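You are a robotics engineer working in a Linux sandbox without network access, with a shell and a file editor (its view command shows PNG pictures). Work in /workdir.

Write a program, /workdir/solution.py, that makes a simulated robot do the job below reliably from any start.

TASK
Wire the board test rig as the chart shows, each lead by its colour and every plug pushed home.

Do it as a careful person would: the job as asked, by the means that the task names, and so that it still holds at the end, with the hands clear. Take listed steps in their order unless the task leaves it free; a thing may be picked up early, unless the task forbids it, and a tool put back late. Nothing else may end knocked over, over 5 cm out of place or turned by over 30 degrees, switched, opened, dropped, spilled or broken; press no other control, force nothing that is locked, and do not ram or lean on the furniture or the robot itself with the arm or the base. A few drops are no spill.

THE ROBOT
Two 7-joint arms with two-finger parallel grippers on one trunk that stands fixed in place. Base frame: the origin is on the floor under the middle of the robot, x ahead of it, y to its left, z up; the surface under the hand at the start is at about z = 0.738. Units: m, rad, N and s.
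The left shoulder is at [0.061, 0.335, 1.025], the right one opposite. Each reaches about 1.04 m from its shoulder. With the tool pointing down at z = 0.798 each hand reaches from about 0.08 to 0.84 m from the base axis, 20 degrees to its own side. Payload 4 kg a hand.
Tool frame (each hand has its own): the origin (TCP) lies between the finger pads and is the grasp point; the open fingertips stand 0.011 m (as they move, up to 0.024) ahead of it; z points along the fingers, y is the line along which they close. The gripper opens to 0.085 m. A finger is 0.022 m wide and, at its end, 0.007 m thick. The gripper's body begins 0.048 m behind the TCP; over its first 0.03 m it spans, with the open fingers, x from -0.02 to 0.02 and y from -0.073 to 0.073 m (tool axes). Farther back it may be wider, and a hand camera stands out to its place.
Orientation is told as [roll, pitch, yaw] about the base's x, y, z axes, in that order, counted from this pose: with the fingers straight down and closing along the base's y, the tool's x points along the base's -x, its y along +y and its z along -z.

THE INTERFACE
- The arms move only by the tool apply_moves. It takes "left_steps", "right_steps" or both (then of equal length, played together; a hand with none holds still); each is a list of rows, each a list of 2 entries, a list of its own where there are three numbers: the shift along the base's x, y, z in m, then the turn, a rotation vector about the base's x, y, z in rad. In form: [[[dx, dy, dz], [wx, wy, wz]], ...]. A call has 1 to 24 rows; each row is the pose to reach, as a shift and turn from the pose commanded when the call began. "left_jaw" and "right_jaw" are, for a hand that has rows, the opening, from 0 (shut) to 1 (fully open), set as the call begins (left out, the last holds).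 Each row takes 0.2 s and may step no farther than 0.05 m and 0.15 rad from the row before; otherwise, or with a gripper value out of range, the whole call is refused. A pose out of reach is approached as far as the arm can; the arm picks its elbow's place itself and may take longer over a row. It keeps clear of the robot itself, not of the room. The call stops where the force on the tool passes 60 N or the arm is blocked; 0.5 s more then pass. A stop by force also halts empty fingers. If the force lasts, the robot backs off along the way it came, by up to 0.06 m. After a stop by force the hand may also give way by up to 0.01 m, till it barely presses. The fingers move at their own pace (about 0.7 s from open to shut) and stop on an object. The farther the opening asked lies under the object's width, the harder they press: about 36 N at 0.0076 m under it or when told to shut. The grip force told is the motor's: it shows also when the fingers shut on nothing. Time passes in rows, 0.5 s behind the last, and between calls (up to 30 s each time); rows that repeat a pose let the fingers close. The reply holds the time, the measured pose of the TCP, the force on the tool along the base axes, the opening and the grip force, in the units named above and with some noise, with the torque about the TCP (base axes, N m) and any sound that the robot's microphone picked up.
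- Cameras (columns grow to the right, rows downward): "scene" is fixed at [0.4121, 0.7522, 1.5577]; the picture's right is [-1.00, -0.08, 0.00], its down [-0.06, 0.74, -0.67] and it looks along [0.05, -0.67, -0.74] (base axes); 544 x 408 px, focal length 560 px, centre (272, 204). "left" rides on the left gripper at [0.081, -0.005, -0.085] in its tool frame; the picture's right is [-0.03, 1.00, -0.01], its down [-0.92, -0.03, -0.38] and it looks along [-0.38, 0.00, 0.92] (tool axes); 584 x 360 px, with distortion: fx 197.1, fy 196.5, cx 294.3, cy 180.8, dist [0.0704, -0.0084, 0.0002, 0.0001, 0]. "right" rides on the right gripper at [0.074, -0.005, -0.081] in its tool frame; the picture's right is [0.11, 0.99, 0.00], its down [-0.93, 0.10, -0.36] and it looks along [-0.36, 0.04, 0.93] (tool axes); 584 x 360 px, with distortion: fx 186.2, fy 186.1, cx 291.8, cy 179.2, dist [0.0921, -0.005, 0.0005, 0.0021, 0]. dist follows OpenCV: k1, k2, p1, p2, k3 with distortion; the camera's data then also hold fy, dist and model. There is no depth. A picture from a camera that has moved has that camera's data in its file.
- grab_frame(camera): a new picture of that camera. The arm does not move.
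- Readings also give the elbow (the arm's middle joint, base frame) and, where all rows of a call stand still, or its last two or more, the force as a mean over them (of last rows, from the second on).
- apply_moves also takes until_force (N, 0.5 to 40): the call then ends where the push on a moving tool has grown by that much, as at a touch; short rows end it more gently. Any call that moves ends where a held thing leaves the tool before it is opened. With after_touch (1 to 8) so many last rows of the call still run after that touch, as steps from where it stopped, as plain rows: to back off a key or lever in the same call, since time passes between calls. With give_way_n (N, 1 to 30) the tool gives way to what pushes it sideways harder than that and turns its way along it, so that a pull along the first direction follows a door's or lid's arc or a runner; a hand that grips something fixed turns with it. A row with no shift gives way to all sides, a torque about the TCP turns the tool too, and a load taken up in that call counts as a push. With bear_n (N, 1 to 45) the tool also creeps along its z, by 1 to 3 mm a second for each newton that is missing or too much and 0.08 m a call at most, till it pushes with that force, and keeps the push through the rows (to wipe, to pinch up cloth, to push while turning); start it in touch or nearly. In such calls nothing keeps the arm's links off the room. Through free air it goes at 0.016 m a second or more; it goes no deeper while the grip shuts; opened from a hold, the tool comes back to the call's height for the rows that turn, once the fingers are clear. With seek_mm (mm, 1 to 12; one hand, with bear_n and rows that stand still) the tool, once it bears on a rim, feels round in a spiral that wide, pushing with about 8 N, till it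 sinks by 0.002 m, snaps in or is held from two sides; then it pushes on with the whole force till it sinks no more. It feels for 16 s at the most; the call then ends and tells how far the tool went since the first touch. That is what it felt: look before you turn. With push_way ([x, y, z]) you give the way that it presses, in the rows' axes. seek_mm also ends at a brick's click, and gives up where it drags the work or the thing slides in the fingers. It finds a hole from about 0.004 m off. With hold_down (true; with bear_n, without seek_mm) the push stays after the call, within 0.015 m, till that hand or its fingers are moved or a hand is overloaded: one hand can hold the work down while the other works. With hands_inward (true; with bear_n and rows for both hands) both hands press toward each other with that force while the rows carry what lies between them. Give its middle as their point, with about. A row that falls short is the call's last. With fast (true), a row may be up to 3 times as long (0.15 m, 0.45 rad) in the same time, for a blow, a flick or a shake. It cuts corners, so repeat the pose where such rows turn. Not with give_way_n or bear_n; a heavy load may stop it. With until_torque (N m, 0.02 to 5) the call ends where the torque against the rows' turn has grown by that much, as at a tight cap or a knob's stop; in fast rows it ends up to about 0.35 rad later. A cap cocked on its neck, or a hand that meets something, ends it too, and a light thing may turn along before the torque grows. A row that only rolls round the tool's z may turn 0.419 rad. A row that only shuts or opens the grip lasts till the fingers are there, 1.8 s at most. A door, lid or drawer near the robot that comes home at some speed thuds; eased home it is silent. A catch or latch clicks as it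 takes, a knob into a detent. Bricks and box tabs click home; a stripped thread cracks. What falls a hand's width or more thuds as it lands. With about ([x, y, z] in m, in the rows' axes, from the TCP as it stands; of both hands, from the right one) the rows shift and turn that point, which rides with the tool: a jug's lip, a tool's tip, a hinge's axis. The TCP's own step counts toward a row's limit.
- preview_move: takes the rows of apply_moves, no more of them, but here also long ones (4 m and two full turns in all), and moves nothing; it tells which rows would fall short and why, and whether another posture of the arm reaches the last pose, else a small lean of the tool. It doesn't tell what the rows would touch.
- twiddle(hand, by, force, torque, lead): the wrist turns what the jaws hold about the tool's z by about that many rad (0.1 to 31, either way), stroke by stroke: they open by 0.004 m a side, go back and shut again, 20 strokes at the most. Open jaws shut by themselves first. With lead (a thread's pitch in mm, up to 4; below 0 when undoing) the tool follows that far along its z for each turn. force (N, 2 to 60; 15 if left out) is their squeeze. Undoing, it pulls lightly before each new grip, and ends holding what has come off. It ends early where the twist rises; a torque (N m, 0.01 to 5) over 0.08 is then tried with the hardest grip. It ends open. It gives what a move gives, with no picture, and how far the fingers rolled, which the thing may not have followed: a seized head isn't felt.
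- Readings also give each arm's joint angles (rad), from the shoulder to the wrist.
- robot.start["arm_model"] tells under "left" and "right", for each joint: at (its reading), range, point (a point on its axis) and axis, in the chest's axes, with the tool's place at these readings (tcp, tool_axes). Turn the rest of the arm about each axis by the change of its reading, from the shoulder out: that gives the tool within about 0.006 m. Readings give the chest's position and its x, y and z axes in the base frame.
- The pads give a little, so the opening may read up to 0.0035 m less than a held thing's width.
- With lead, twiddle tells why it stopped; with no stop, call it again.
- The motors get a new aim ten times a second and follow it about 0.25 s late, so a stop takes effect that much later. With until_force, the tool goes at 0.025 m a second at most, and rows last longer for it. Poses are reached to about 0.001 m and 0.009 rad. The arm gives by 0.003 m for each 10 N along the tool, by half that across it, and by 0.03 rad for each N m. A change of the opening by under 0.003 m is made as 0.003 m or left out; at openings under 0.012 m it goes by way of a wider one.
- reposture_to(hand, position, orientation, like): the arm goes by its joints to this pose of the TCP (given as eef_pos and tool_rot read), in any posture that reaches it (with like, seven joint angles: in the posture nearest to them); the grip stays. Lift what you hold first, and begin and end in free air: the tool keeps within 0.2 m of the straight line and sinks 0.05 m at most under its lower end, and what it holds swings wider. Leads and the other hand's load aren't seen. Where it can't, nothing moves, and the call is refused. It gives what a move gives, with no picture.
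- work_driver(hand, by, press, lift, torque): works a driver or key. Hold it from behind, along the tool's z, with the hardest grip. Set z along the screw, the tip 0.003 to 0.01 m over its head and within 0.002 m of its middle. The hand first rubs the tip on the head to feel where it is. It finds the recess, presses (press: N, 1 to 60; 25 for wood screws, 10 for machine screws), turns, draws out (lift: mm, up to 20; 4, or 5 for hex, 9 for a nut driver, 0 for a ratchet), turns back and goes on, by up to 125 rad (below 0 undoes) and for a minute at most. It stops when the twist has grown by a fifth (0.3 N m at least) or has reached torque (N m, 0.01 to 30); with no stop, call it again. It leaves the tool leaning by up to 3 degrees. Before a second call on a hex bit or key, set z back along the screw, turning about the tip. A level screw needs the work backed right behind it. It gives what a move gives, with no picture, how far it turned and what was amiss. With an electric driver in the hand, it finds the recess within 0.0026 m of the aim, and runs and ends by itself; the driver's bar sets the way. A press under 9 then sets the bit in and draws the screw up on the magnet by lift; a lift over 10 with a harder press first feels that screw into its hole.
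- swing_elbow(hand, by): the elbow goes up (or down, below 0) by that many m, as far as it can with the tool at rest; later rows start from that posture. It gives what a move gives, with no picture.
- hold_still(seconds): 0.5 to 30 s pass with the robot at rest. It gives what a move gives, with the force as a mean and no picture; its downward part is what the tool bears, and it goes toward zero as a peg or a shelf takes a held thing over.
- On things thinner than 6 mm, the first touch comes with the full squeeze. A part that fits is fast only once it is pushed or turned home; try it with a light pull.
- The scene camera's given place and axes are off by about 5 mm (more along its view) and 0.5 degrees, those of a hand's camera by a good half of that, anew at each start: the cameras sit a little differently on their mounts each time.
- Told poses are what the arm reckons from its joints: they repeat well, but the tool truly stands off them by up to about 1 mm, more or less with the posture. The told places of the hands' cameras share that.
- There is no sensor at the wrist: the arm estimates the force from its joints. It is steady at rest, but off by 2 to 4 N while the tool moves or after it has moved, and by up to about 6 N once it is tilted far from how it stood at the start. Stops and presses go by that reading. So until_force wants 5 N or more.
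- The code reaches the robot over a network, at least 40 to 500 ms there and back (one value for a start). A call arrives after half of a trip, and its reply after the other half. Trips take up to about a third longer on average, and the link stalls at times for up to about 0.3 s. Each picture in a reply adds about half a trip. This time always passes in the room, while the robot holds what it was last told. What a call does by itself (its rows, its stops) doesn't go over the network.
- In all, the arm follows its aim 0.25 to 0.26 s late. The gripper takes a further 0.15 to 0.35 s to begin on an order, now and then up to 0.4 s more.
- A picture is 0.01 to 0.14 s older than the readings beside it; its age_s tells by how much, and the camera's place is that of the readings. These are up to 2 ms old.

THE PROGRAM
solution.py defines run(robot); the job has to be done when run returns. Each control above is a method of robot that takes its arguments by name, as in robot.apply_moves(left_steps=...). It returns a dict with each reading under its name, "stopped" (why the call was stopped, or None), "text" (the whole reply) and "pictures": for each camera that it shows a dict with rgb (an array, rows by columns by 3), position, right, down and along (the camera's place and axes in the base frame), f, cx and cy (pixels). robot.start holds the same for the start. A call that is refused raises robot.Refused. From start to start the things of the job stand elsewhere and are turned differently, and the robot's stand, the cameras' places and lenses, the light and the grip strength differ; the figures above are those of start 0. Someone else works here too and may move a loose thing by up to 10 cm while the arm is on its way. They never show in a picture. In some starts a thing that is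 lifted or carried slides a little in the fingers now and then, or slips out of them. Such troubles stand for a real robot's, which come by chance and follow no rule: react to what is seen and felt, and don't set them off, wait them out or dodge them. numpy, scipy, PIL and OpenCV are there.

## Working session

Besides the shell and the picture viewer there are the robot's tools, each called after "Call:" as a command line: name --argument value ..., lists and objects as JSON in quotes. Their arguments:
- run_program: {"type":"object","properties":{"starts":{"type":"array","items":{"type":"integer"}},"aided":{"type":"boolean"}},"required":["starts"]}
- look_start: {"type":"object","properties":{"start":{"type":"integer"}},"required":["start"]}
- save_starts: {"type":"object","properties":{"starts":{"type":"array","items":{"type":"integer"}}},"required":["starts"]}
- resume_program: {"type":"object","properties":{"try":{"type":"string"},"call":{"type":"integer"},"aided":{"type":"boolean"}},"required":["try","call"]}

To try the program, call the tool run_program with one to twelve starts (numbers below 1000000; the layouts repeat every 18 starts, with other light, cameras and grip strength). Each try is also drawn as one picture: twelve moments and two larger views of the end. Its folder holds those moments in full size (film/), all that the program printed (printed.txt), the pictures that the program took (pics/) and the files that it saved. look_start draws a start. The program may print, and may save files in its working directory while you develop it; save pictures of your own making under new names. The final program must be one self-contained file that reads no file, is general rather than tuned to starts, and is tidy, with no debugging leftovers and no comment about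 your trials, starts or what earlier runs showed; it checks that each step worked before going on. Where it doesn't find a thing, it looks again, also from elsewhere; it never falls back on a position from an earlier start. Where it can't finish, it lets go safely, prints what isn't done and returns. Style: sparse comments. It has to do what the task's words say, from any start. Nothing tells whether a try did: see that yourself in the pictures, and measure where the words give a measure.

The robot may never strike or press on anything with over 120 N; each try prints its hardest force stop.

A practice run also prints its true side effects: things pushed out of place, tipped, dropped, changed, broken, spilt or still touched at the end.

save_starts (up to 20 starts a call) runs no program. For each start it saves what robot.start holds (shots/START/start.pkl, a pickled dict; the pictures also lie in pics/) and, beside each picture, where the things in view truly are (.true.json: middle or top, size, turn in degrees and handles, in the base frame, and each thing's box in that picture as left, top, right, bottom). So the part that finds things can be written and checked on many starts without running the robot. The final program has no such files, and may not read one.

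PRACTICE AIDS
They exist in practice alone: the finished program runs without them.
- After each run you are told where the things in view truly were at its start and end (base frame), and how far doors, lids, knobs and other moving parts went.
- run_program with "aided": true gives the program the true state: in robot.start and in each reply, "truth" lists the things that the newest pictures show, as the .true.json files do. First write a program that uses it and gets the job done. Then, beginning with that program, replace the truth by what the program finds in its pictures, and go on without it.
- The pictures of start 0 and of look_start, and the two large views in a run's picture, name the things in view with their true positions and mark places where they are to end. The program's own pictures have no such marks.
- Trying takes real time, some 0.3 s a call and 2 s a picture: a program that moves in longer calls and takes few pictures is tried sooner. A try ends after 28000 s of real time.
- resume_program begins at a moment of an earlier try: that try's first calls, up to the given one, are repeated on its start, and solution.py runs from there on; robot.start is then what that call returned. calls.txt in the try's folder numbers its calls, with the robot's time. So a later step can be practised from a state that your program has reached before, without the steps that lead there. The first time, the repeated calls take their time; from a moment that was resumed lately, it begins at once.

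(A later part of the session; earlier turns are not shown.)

View /workdir/tmp/a.png

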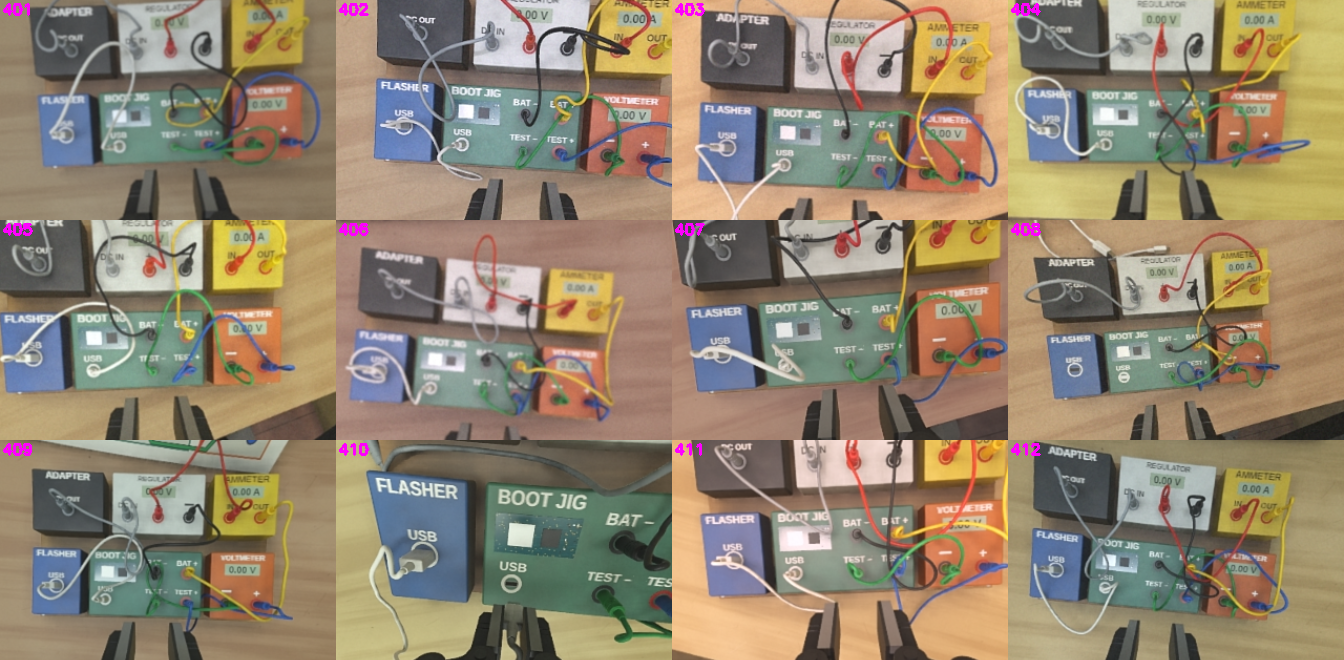

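```bash
cd /workdir && cat runs/061_start408/printed.txt | tail -50; echo ----; cat runs/061_start410/printed.txt | tail -20; tail -5 runs/061_start410/calls.txt | cut -c1-200; ls runs/061_start410; wc -l runs/061_start4*/calls.txt; cat pm.py
```

```text
Setback with the white lead: no plug can be taken.
Setback with the white lead: the left arm finds no clear way on.
Setback with the white lead: no plug can be taken.
Setback with the white lead: the left arm finds no clear way on.
Setback with the white lead: no plug can be taken.
Setback with the white lead: the left arm finds no clear way on.
Setback with the white lead: no plug can be taken.
Setback with the white lead: no plug can be taken.
Setback with the white lead: no plug can be taken.
Setback with the white lead: no plug can be taken.
Setback with the white lead: no plug can be taken.
Setback with the white lead: no plug can be taken.
Not done: the white lead isn't in FLASHER USB and JIG USB.
----
Setback with the green lead: the right hand doesn't hold it as it should.
Setback with the grey lead: the plug has given way in the fingers.
Setback with the grey lead: the plug has given way in the fingers.
Setback with the grey lead: the left hand doesn't hold it as it should.
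Setback with the grey lead: the left hand doesn't hold it as it should.
Setback with the grey lead: its second plug had to be laid out anew.
Setback with the grey lead: the left hand doesn't hold it as it should.
Setback with the grey lead: its second plug had to be laid out anew.
Setback with the grey lead: its second plug had to be laid out anew.
Setback with the grey lead: the left hand doesn't hold it as it should.
Setback with the grey lead: a plug was heard coming out.
Setback with the white lead: the right hand doesn't hold it as it should.
Setback with the white lead: its second plug had to be laid out anew.
pics
printed.txt
solution.py
   766 runs/061_start401/calls.txt
   621 runs/061_start402/calls.txt
   496 runs/061_start403/calls.txt
   691 runs/061_start404/calls.txt
   473 runs/061_start405/calls.txt
   802 runs/061_start406/calls.txt
   524 runs/061_start407/calls.txt
   884 runs/061_start408/calls.txt
   456 runs/061_start409/calls.txt
   446 runs/061_start411/calls.txt
   602 runs/061_start412/calls.txt
  6761 total
# pm.py RUN_start n1 n2 cols scale : the program's own pictures between two calls (final builds)
import glob,sys,cv2,numpy as np
r='runs/'+sys.argv[1]; n1,n2,cols=map(int,sys.argv[2:5]); sc=float(sys.argv[5])
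calls=[l.split() for l in open(r+'/calls.txt') if 'grab_frame' in l]
P=sorted([p for p in glob.glob(r+'/pics/*.png')],key=lambda p:int(p.split('/')[-1].split('_')[0]))
P=P[len(P)-len(calls):]; ims=[]
for c,p in zip(calls,P):
    if n1<=int(c[0])<=n2:
        im=cv2.resize(cv2.imread(p),(int(584*sc),int(360*sc)),interpolation=cv2.INTER_AREA); cv2.putText(im,'%s %s %s'%(c[0],c[1],p.split('_')[-1][0]),(2,12),0,0.42,(255,0,255)); ims.append(im)
while len(ims)%cols: ims.append(ims[0]*0)
cv2.imwrite('tmp/a.png',np.vstack([np.hstack(ims[i:i+cols]) for i in range(0,len(ims),cols)]))tail: cannot open 'runs/061_start410/calls.txt' for reading: No such file or directory
```

```bash
cd /workdir && wc -l src/*.py && cat src/h_job.py
```

```text
   123 src/a_geom.py
   208 src/b_rig.py
   126 src/b_room.py
    69 src/c_arm.py
   389 src/d_motion.py
   269 src/e_plugs.py
    92 src/f_survey.py
   519 src/g_hands.py
   325 src/h_job.py
  2120 total
from g_hands import *

# Leads whose loops can hang off the rig's edges come first. The adapter stays free for long, to hold the rig by.
ORDER = {"white": 0, "green": 0.03, "blue": 0.06, "black": 0.09, "red": 0.12, "yellow": 0.15, "grey": 0.6}
PATIENCE = (4, 8, 12)  # setbacks after which a lead has to wait till the others have had their turn
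TIME_ALLOWED = 7200
VANTAGES = ((0.03, 0.34), (0.0, 0.46), (0.13, 0.26), (-0.08, 0.26), (-0.14, 0.08))  # round the rig, in the bench's axes


class Job:
    def __init__(self, body, wiring):
        self.body, self.room, self.hands, self.wiring = body, body.room, Hands(body), wiring
        self.grounds, self.loose_ends, self.tried, self.bad_spots = [], {}, defaultdict(list), defaultdict(list)
        self.colour, self.setbacks, self.second_tries = None, dict.fromkeys(wiring, 0), defaultdict(int)

    def free_sockets(self, colour):
        return [name for name in self.wiring[colour] if name not in self.room.filled]

    def anchor(self, colour):
        """The socket that already holds one end of this lead, if any."""
        return next((name for name in self.wiring[colour] if name in self.room.filled), None)

    def open_leads(self):
        for limit in PATIENCE:
            colours = [colour for colour in ORDER if self.free_sockets(colour) and self.setbacks[colour] < limit]
            if colours:
                return colours
        return []

    def side_of(self, point):
        return "left" if self.room.rig.local(point)[1] > 0 else "right"

    def look_down(self, point, distance):
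        hand = self.side_of(point)
        park(self.body, other(hand), point)
        yaws = np.degrees(GIVING_YAW[hand] + self.room.bench.yaw) + np.array([0, 30, -30, 90, -90, 180])
        return Ground(self.body.look_at(hand, at_height(point, self.room.rig.table), distance, yaws, [5, -10, 25, 45], 0.12), self.room)

    def look_around(self, turn):
        """Looks at the bench on both sides of the rig, from elsewhere at each turn."""
        x, y = VANTAGES[turn]
        grounds = [self.look_down(self.room.rig.centre + self.room.bench.axes @ [x, SIDES[side] * y, 0], 0.32)
                   for side in sorted(HANDS, key=lambda hand: self.body.aims[hand][2])]
        self.grounds = self.grounds[:2 * turn] + grounds
        return grounds

    def places(self, grounds, colour=None):
        """Places on the bench where a plug can be picked up again, and what speaks against each; this colour is no hindrance."""
        room = self.room
        grid = plane_grid(at_height(room.rig.centre, room.rig.table), 0.3, 0.55, 0.002, room.bench.yaw)
        taken, hidden = zip(*[clutter(ground, grid, set(ORDER) - {colour}) for ground in grounds])
        bulky = np.max([np.multiply(*ground.view.sample(grid, ground.bulky)) for ground in grounds], 0)
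        crowding = (spread(30.0 * np.any(taken, 0) + 4 * np.all(hidden, 0), 41) + spread(20 * bulky, 81))[::10, ::10].ravel()
        places = grid[::10, ::10].reshape(-1, 3)
        reach = np.where(room.rig.local(places)[:, 1] > 0, *[self.body.span(hand, places) for hand in HANDS])
        margin = np.minimum.reduce([room.on_bench(places), room.from_board(places) - 0.03,
                                    room.distance(places + 0.15 * UP) - 0.04, 0.75 - reach])
        costs = crowding + [20, 10, 15] @ np.maximum([0.11 - margin, 0.26 - room.bench.local(places)[:, 1], 0.4 - reach], 0)
        return places[margin > 0.06], costs[margin > 0.06]

    def spots(self, colour, sockets, hand=None):
        """The best places for the loose end of a lead that a hand takes to one of these sockets, as (cost, socket, place)."""
        room, (places, costs), found = self.room, self.places(self.grounds, colour), []
        for place in self.bad_spots[colour]:
            costs += np.exp(-np.linalg.norm((places - place)[:, :2], axis=1) ** 2 / 0.04 ** 2)
        if hand:
            costs += 80 * np.maximum(self.body.span(hand, places) - 0.78, 0) ** 2
        for socket in sockets:
            foot = at_height(room.rig.socket(socket), room.rig.table)
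            length = np.linalg.norm(places - foot, axis=1)
            totals = costs + 6 * length * np.mean(room.from_board(np.linspace(foot, places, 20)) < 0, 0) + 5 * (0.27 - length)
            found += [(totals[i], socket, places[i]) for i in np.flatnonzero((0.17 < length) & (length < 0.27))]
        if not found:
            raise Trouble("there is no room for the lead's loose end")
        found.sort(key=lambda spot: spot[0])
        best = found[:1]
        for spot in found:
            if (spot[1] == best[0][1] and self.side_of(spot[2]) == self.side_of(best[0][2])
                    and all(np.linalg.norm(spot[2] - kept[2]) > 0.035 for kept in best)):
                best.append(spot)
        return best[:15]

    def lines(self):
        """The best stretches of bench for a whole lead on either side of the rig, as (cost, first place, last place)."""
        (places, costs), found = self.places(self.grounds, self.colour), []
        for place, cost in zip(places[::2], costs[::2]):
            totals = costs + 30 * np.abs(np.linalg.norm(places - place, axis=1) - 0.16)
            away = np.linalg.norm((place - self.loose_ends[self.colour])[:2])
            found.append((cost + totals.min() + 3 * away, places[totals.argmin()], place))
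        found.sort(key=lambda line: line[0])
        return [line for side in HANDS for line in [line for line in found if self.side_of(line[2]) == side][:35]]

    def shifts(self, ground, cord, end):
        """The best (cost, shift) pairs for the end of a lead that lies badly."""
        socket = self.anchor(cord.colour)
        places, costs = self.places([ground], socket and cord.colour)
        shifts = (places - end) * [1, 1, 0]
        costs += 20 * np.abs(np.linalg.norm(shifts, axis=1) - 0.07) + 12 * np.maximum(shifts @ cord.axis, 0)
        costs += 30 * clutter(ground, cord.centre + np.linspace(0.15, 1, 30)[:, None, None] * shifts, ORDER)[0].mean(0)
        if socket:
            costs += 60 * np.maximum(np.linalg.norm(places - self.room.rig.socket(socket), axis=1) - 0.24, 0)
        return [(costs[i], shifts[i]) for i in np.argsort(costs)[:12]]

    def move_aside(self, ground, colour):
        """Moves a lead to where there is more room, by its cord and if possible just behind a plug; tells the place."""
        plugs, options = find_plugs(ground, [colour])[:len(self.free_sockets(colour))], []
        guesses = [plug._replace(kind=CORD, centre=plug.centre - 0.04 * plug.axis, score=0.5) for plug in plugs]
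        for cord in find_cords(ground, colour) + guesses:
            way = min((nose_of(plug) - cord.centre for plug in plugs), key=np.linalg.norm,
                      default=0.02 * unit(cord.centre - self.room.rig.centre))
            if np.linalg.norm(way) > 0.045 if plugs else self.setbacks[colour]:
                cord = pointed(cord, way)
                options.append((4 * np.linalg.norm(way) + 2 * finger_room(ground, cord, 0.08)[0] - cord.score, cord, way))
        for _, cord, way in sorted(options, key=lambda option: option[0] + 0.3 * self.tries(option[1]))[:6]:
            hand, shifts = self.side_of(cord.centre), self.shifts(ground, cord, cord.centre + way)
            view = self.hands.close_view(hand, cord, partial(self.hands.ways_aside, shifts))
            piece = view and free_piece(view, cord, 0.065, plugs)
            if piece:
                self.note(cord)
                return cord.centre + way + self.hands.drag(hand, piece, finger_room(view, piece, 0)[1], shifts)
        return None

    def note(self, plug):
        self.colour, self.loose_ends[plug.colour] = plug.colour, plug.centre
        self.tried[plug.colour].append(plug.centre)

    def tries(self, plug):
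        return sum(np.linalg.norm(plug.centre - place) < (0.02 if plug.kind is CORD else 0.01) for place in self.tried[plug.colour])

    def take_plug(self, grounds, costs):
        """Takes a plug that lies free, of one of the colours that costs are given for; each setback makes it less choosy."""
        options = []
        for ground in grounds:
            for plug in find_plugs(ground, list(costs)):
                crowding, tries, setbacks = finger_room(ground, plug, 0.08)[0], self.tries(plug), self.setbacks[plug.colour]
                if crowding < 0.12 + 0.03 * setbacks and tries < 2 + setbacks // 3:
                    options.append((costs[plug.colour] + 2 * crowding + 0.2 * tries - plug.score - 0.05 * (plug.kind.name == "wide"), plug))
        return any(self.try_plug(plug) for _, plug in sorted(options, key=lambda option: option[0])[:6])

    def try_plug(self, guess):
        """Takes a plug if a close look bears out that it lies free; looks again if it points another way."""
        hand, socket, plug = self.side_of(guess.centre), self.anchor(guess.colour), guess
        anchor = socket and self.room.rig.socket(socket)
        for _ in range(2):
            view, expected = self.hands.close_view(hand, plug, partial(self.hands.ways_up, anchor)), plug.axis
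            if not view:
                return False
            plug = plug_near(view, plug)
            if plug.score < 0.6 or plug.axis @ expected > 0.9:
                break
        self.note(guess)
        crowding, opening = finger_room(view, plug, 0.25)
        if plug.score < 0.6 or crowding > 0.055 + 0.025 * self.setbacks[plug.colour]:
            return False
        self.hands.pick(hand, plug, opening, anchor)
        return True

    def fetch_near(self, place, colour):
        """Takes a plug from near this place, after moving its lead aside if need be."""
        for moves_left in (2, 1, 0):
            ground = self.look_down(place, 0.26)
            if self.take_plug([ground], {colour: 0}):
                return True
            place = self.move_aside(ground, colour) if moves_left else None
            if place is None:
                return False

    def fetch(self, colours):
        """Searches the bench for a plug of one of these colours and takes it."""
        for turn in range(len(VANTAGES)):
            grounds = self.look_around(turn)
            costs = {colour: 0.15 * self.spots(colour, self.wiring[colour])[0][0] + ORDER[colour] + 0.05 * self.setbacks[colour]
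                     for colour in colours}
            if self.take_plug(grounds, costs):
                return True
            for colour in sorted(costs, key=costs.get):
                traces = [plug for ground in grounds for plug in find_plugs(ground, [colour])]
                traces = traces or [cord for ground in grounds for cord in find_cords(ground, colour)]
                if traces and self.fetch_near(max(traces, key=lambda trace: trace.score).centre, colour):
                    return True
        return False

    def plug_in(self, socket, slack):
        self.hands.insert(socket, slack)
        self.room.filled[socket] = self.colour
        self.hands.leave_plug(socket)
        if self.hands.count_seated() < len(self.room.filled):
            raise Trouble("a plug was heard coming out")

    def toward(self, socket, place):
        return 0.04 * unit(at_height(place - self.room.rig.socket(socket), 0)) + 0.035 * UP

    def seat_first(self, spots):
        socket = spots[0][1]
        self.loose_ends[self.colour] = place = self.hands.lay_out(spots)
        self.second_tries[self.colour] = 0
        self.plug_in(socket, self.toward(socket, place))

    def begin_lead(self):
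        if not self.fetch(self.open_leads()):
            raise Trouble("no plug can be taken")
        sockets, hold = self.wiring[self.colour], self.hands.hold
        spots = self.spots(self.colour, {"wide": sockets[:1], "slim": sockets[1:]}.get(hold.kind.name, sockets), other(hold.hand))
        _, socket, place = spots[0]
        self.hands.hand_over(socket, self.toward(socket, place), spot=place)
        self.seat_first(spots)

    def slack_side(self, first, second):
        """The side of the line between two sockets where a loop of cord covers the fewest empty ones."""
        rig = self.room.rig
        side, middle = unit(np.cross(UP, rig.socket(second) - rig.socket(first))), (rig.socket(first) + rig.socket(second)) / 2
        empty = np.array([rig.socket(name) for name in SOCKETS if name not in self.room.filled]) - middle
        return min((side, -side), key=lambda way: np.exp(-np.linalg.norm(empty - 0.07 * way, axis=1) ** 2 / 0.08 ** 2).sum())

    def finish_lead(self):
        colour, place = self.colour, self.loose_ends[self.colour]
        anchor, (socket,) = self.anchor(colour), self.free_sockets(colour)
        self.second_tries[colour] += 1
        if self.second_tries[colour] > 2 or not (self.fetch_near(place, colour) or self.take_plug(self.look_around(0), {colour: 0})):
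            self.bad_spots[colour].append(place)
            self.hands.unplug(anchor, min(LIGHT_PULL + 1.5 * self.second_tries[colour], FIRM_PULL))
            self.seat_first(self.spots(colour, [anchor], self.hands.hold.hand))
            raise Trouble("its second plug had to be laid out anew")
        slack = 0.08 * self.slack_side(anchor, socket) + 0.11 * UP
        self.hands.hand_over(socket, slack, anchor=self.room.rig.socket(anchor))
        self.plug_in(socket, slack)

    def lay_aside(self):
        """Lays the lead that is in hand where it can be taken up afresh."""
        hand, anchor = self.hands.hold.hand, self.anchor(self.colour)
        park(self.body, other(hand), self.loose_ends[self.colour])
        if anchor:
            self.hands.put_down([(cost, place, place) for cost, _, place in self.spots(self.colour, [anchor], hand)], 0.17)
        else:
            self.hands.put_down(self.lines(), HANG + 0.03)
        self.loose_ends[self.colour] = self.body.aims[hand][:3]

    def clear_hands(self):
        for hand in HANDS:
            self.hands.let_go(hand)
        for hand in HANDS:
            park(self.body, hand, self.room.rig.centre)

    def view_rig(self):
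        rig, hand = self.room.rig, self.body.nearest(self.room.rig.centre)
        park(self.body, other(hand), rig.centre)
        return self.body.look_at(hand, rig.centre, 0.3, np.degrees(rig.yaw) + np.array([180, 160, 200]), [22, 38], 0.18)

    def check_rig(self):
        """Sees whether the rig has been moved; if a plug was heard coming out, feels for it and pushes it home again."""
        body, room, hands, view = self.body, self.room, self.hands, self.view_rig()
        rig = room.follow_rig(view, 0.62) or room.rig
        doubts = {name: room.rig_top.bareness(view, rig, name) + 0.2 * (colour == self.colour) + 0.1 * (i + 1 == len(room.filled))
                  for i, (name, colour) in enumerate(room.filled.items())}
        for name in sorted(doubts, key=doubts.get, reverse=True):
            if hands.count_seated() >= len(room.filled):
                break
            if hands.regrip(name) is None:
                del room.filled[name]
            else:
                hands.push_home(body.aims[hands.hold.hand], FIRM_PUSH)
                hands.leave_plug(name)

    def clear_rig(self):
        """Takes the lead back to the bench if it has fallen on the rig."""
        room, top = self.room, RigGround(self.view_rig(), self.room)
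        hand, guesses = self.body.nearest(room.rig.centre), find_plugs(top, [self.colour])
        if set(look_alikes(self.colour)).isdisjoint(room.filled.values()):
            guesses += find_cords(top, self.colour)
        guesses.sort(key=lambda guess: 0.3 * self.tries(guess) + finger_room(top, guess, 0.08)[0] - guess.score)
        for guess, sign in product(guesses[:4], (1, -1)):
            guess = pointed(guess, sign * room.rig.axes[:, 0])
            view = room.from_plugs(nose_of(guess)) > 0.02 and self.hands.close_view(hand, guess, self.hands.ways_off)
            piece = view and free_piece(view, guess, 0.2)
            if piece and room.from_plugs(nose_of(piece)) > 0.02:
                self.note(guess)
                self.hands.lift_off(hand, piece, finger_room(view, piece, 0)[1])
                self.loose_ends[self.colour] = room.rig.world([0, 0.3 * SIDES[hand], 0])
                self.lay_aside()
                return

    def attempt(self, step):
        try:
            step()
        except Trouble as trouble:
            print("Setback with the %s lead: %s." % (self.colour, trouble))
            return False
        return True

    def recover(self):
        """Puts things in order after a setback; a lead that was lost or keeps failing may lie on the rig."""
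        lost = self.hands.hold is not None or self.setbacks[self.colour] > 2
        if self.hands.holding():
            lost = not self.attempt(self.lay_aside)
        self.attempt(self.clear_hands)
        for _ in range(3):
            if not lost or self.anchor(self.colour) or self.attempt(self.clear_rig):
                break
            self.attempt(self.clear_hands)
        self.attempt(self.check_rig)

    def work(self):
        while self.open_leads() and self.body.state["clock"] < TIME_ALLOWED:
            self.colour = max(self.open_leads(), key=lambda colour: self.anchor(colour) is not None)
            if not self.attempt(self.finish_lead if self.anchor(self.colour) else self.begin_lead):
                self.setbacks[self.colour] += 1
                self.recover()
            elif not self.open_leads():
                self.attempt(self.check_rig)
        self.attempt(self.clear_hands)


def run(robot):
    body = Body(robot, robot.start)
    wiring = survey(body)
    if wiring is None:
        print("Not done: no lead is wired, as the rig and its chart couldn't be made out.")
        return
    job = Job(body, wiring)
    job.work()
    for colour in wiring:
        if job.free_sockets(colour):
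            print("Not done: the %s lead isn't in %s." % (colour, " and ".join(job.free_sockets(colour))))
    if job.hands.count_seated() < len(job.room.filled):
        print("Not done: a plug that was heard coming out isn't home again.")
```

```bash
cd /workdir && grep -c grab_frame runs/061_start408/calls.txt; awk 'NR%1==0' runs/061_start408/calls.txt | cut -c1-90 | sed -n '400,410p'; grep grab_frame runs/061_start408/calls.txt | awk '{printf "%s:%s ", $1, $2}'
```

```text
262
400 1168.7 s apply_moves
401 1168.8 s grab_frame
402 1172.0 s apply_moves
403 1175.0 s apply_moves
404 1175.1 s grab_frame
405 1181.8 s apply_moves
406 1181.8 s grab_frame
407 1191.5 s apply_moves
408 1193.7 s apply_moves
409 1193.8 s grab_frame
410 1199.6 s apply_moves
1:0.1 2:1.1 3:2.2 4:3.2 5:3.3 8:11.9 10:14.9 13:24.1 15:27.9 17:29.6 19:33.8 22:43.7 24:48.0 26:51.7 28:53.4 30:65.6 32:67.5 34:72.1 36:74.2 38:96.3 53:149.3 61:169.1 63:172.2 76:200.6 84:219.9 86:222.4 88:242.0 103:295.6 111:317.4 113:320.5 126:349.2 134:368.5 136:371.2 138:392.6 153:445.6 164:470.1 167:476.5 181:506.8 189:528.3 191:531.0 193:549.4 195:553.5 211:607.6 220:630.7 223:635.9 236:664.2 244:684.8 246:688.1 248:700.1 250:704.3 267:761.4 276:785.0 278:790.0 291:821.6 300:851.3 302:854.6 304:863.2 307:871.0 313:885.2 321:899.6 325:913.8 342:972.8 351:996.2 354:1003.5 367:1031.7 375:1052.1 377:1054.4 379:1061.2 381:1067.7 383:1069.8 385:1087.3 387:1105.8 389:1109.1 392:1133.0 394:1147.4 396:1150.3 398:1159.8 401:1168.8 404:1175.1 406:1181.8 409:1193.8 417:1211.6 419:1216.4 421:1219.1 423:1226.2 425:1232.9 427:1235.0 429:1252.7 431:1271.0 433:1274.3 436:1298.9 438:1312.7 440:1315.6 442:1325.3 445:1334.3 448:1341.1 451:1351.5 453:1357.7 461:1373.8 463:1378.6 465:1381.2 467:1387.9 469:1394.6 471:1396.8 473:1414.3 475:1432.8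 477:1435.3 480:1459.2 482:1473.0 484:1475.9 486:1485.4 489:1493.8 492:1499.8 500:1519.9 502:1524.0 504:1528.9 506:1531.4 508:1538.3 510:1544.9 512:1547.0 514:1564.5 516:1583.2 518:1585.7 521:1606.8 523:1620.9 525:1623.8 527:1635.2 530:1645.0 533:1651.6 536:1662.2 538:1669.3 546:1685.6 548:1689.7 550:1694.6 552:1698.0 554:1706.8 556:1714.5 558:1716.7 560:1734.2 562:1752.8 564:1755.3 567:1777.1 569:1790.7 571:1793.6 573:1803.2 576:1811.4 579:1817.4 587:1838.2 589:1843.3 591:1848.1 593:1850.8 595:1858.1 597:1865.5 599:1867.5 601:1884.9 603:1903.3 605:1905.8 608:1926.7 610:1941.3 612:1944.2 614:1954.8 617:1963.7 620:1969.3 623:1981.9 631:2001.3 633:2005.9 635:2011.5 637:2014.4 639:2021.7 641:2029.0 643:2031.1 645:2048.2 647:2066.5 649:2069.8 652:2090.7 654:2106.9 656:2109.8 658:2120.7 661:2129.3 664:2135.1 672:2155.4 674:2159.4 676:2164.3 678:2167.0 680:2174.5 682:2181.8 684:2183.9 686:2201.4 688:2219.8 690:2223.1 693:2244.1 695:2258.8 697:2261.7 699:2272.6 702:2281.7 705:2287.6 713:2306.8 715:2312.0 717:2316.9 719:2319.6 721:2326.6 723:2333.2 725:2335.4 727:2353.0 729:2371.4 731:2373.9 734:2395.7 736:2409.4 738:2412.3 740:2423.2 743:2431.5 746:2437.3 754:2456.1 756:2460.2 758:2465.0 760:2467.7 762:2476.2 764:2482.8 766:2484.8 768:2502.2 770:2520.7 772:2523.2 775:2543.3 777:2556.2 779:2560.0 781:2570.8 784:2579.2 787:2585.7 795:2605.3 797:2609.4 799:2614.3 801:2616.8 803:2623.5 805:2630.8 807:2632.9 809:2650.2 811:2667.8 813:2670.5 816:2691.0 818:2704.7 820:2707.6 822:2717.2 825:2725.4 828:2731.1 836:2751.4 838:2755.9 840:2760.8 842:2763.3 844:2770.6 846:2778.1 848:2780.2 850:2797.4 852:2815.4 854:2818.0 857:2839.3 859:2851.8 861:2854.7 863:2865.1 866:2873.6 869:2879.2 877:2898.1 879:2901.5 # Notes (keep updated)
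```

View /workdir/runs/061_start408/film.png

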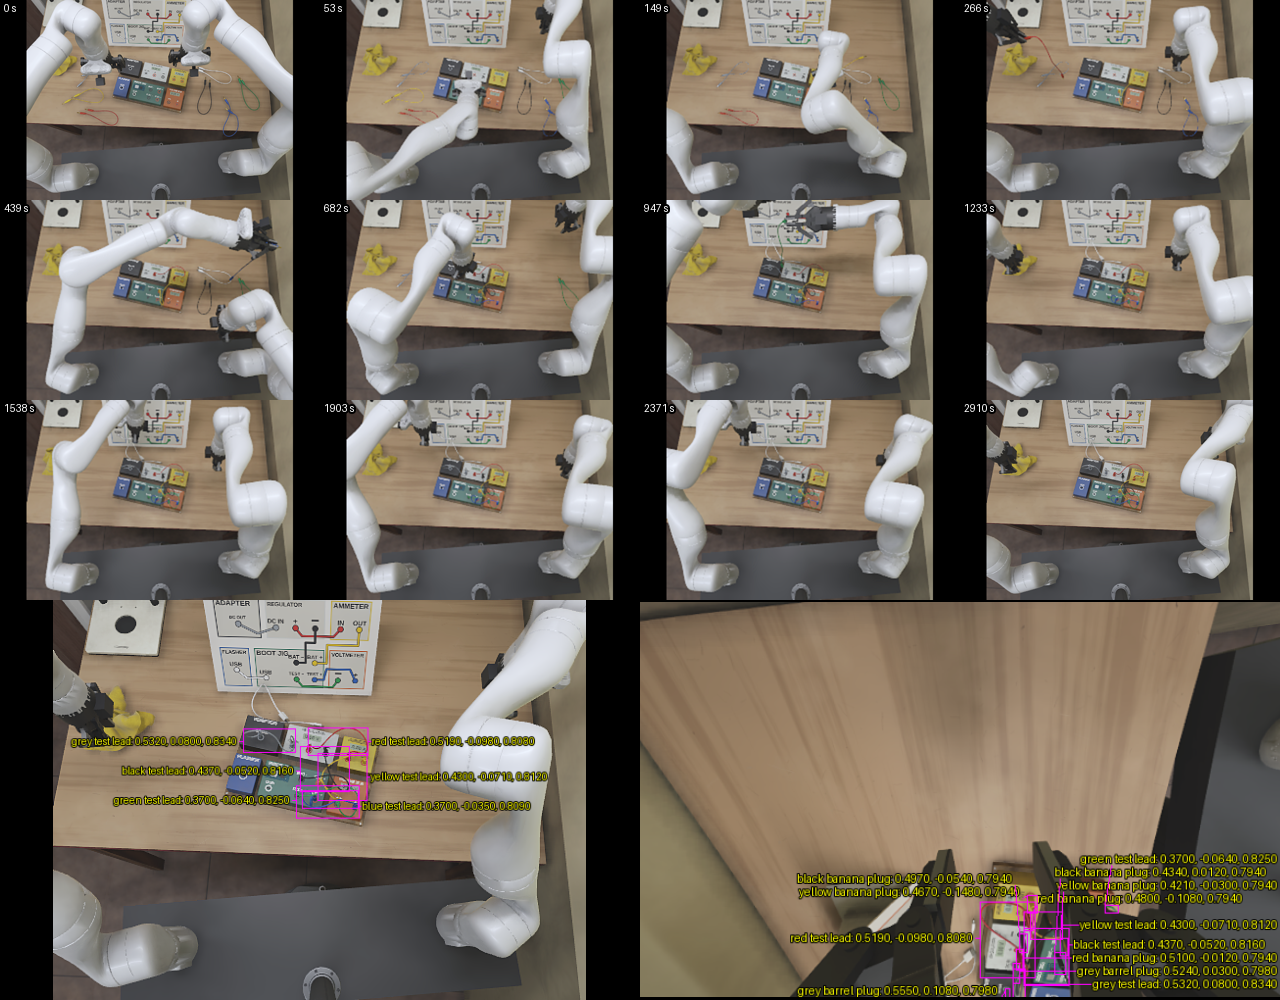

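```bash
cd /workdir && python3 pm.py 061_start408 134 223 4 0.58
```

```text
(no output)
```

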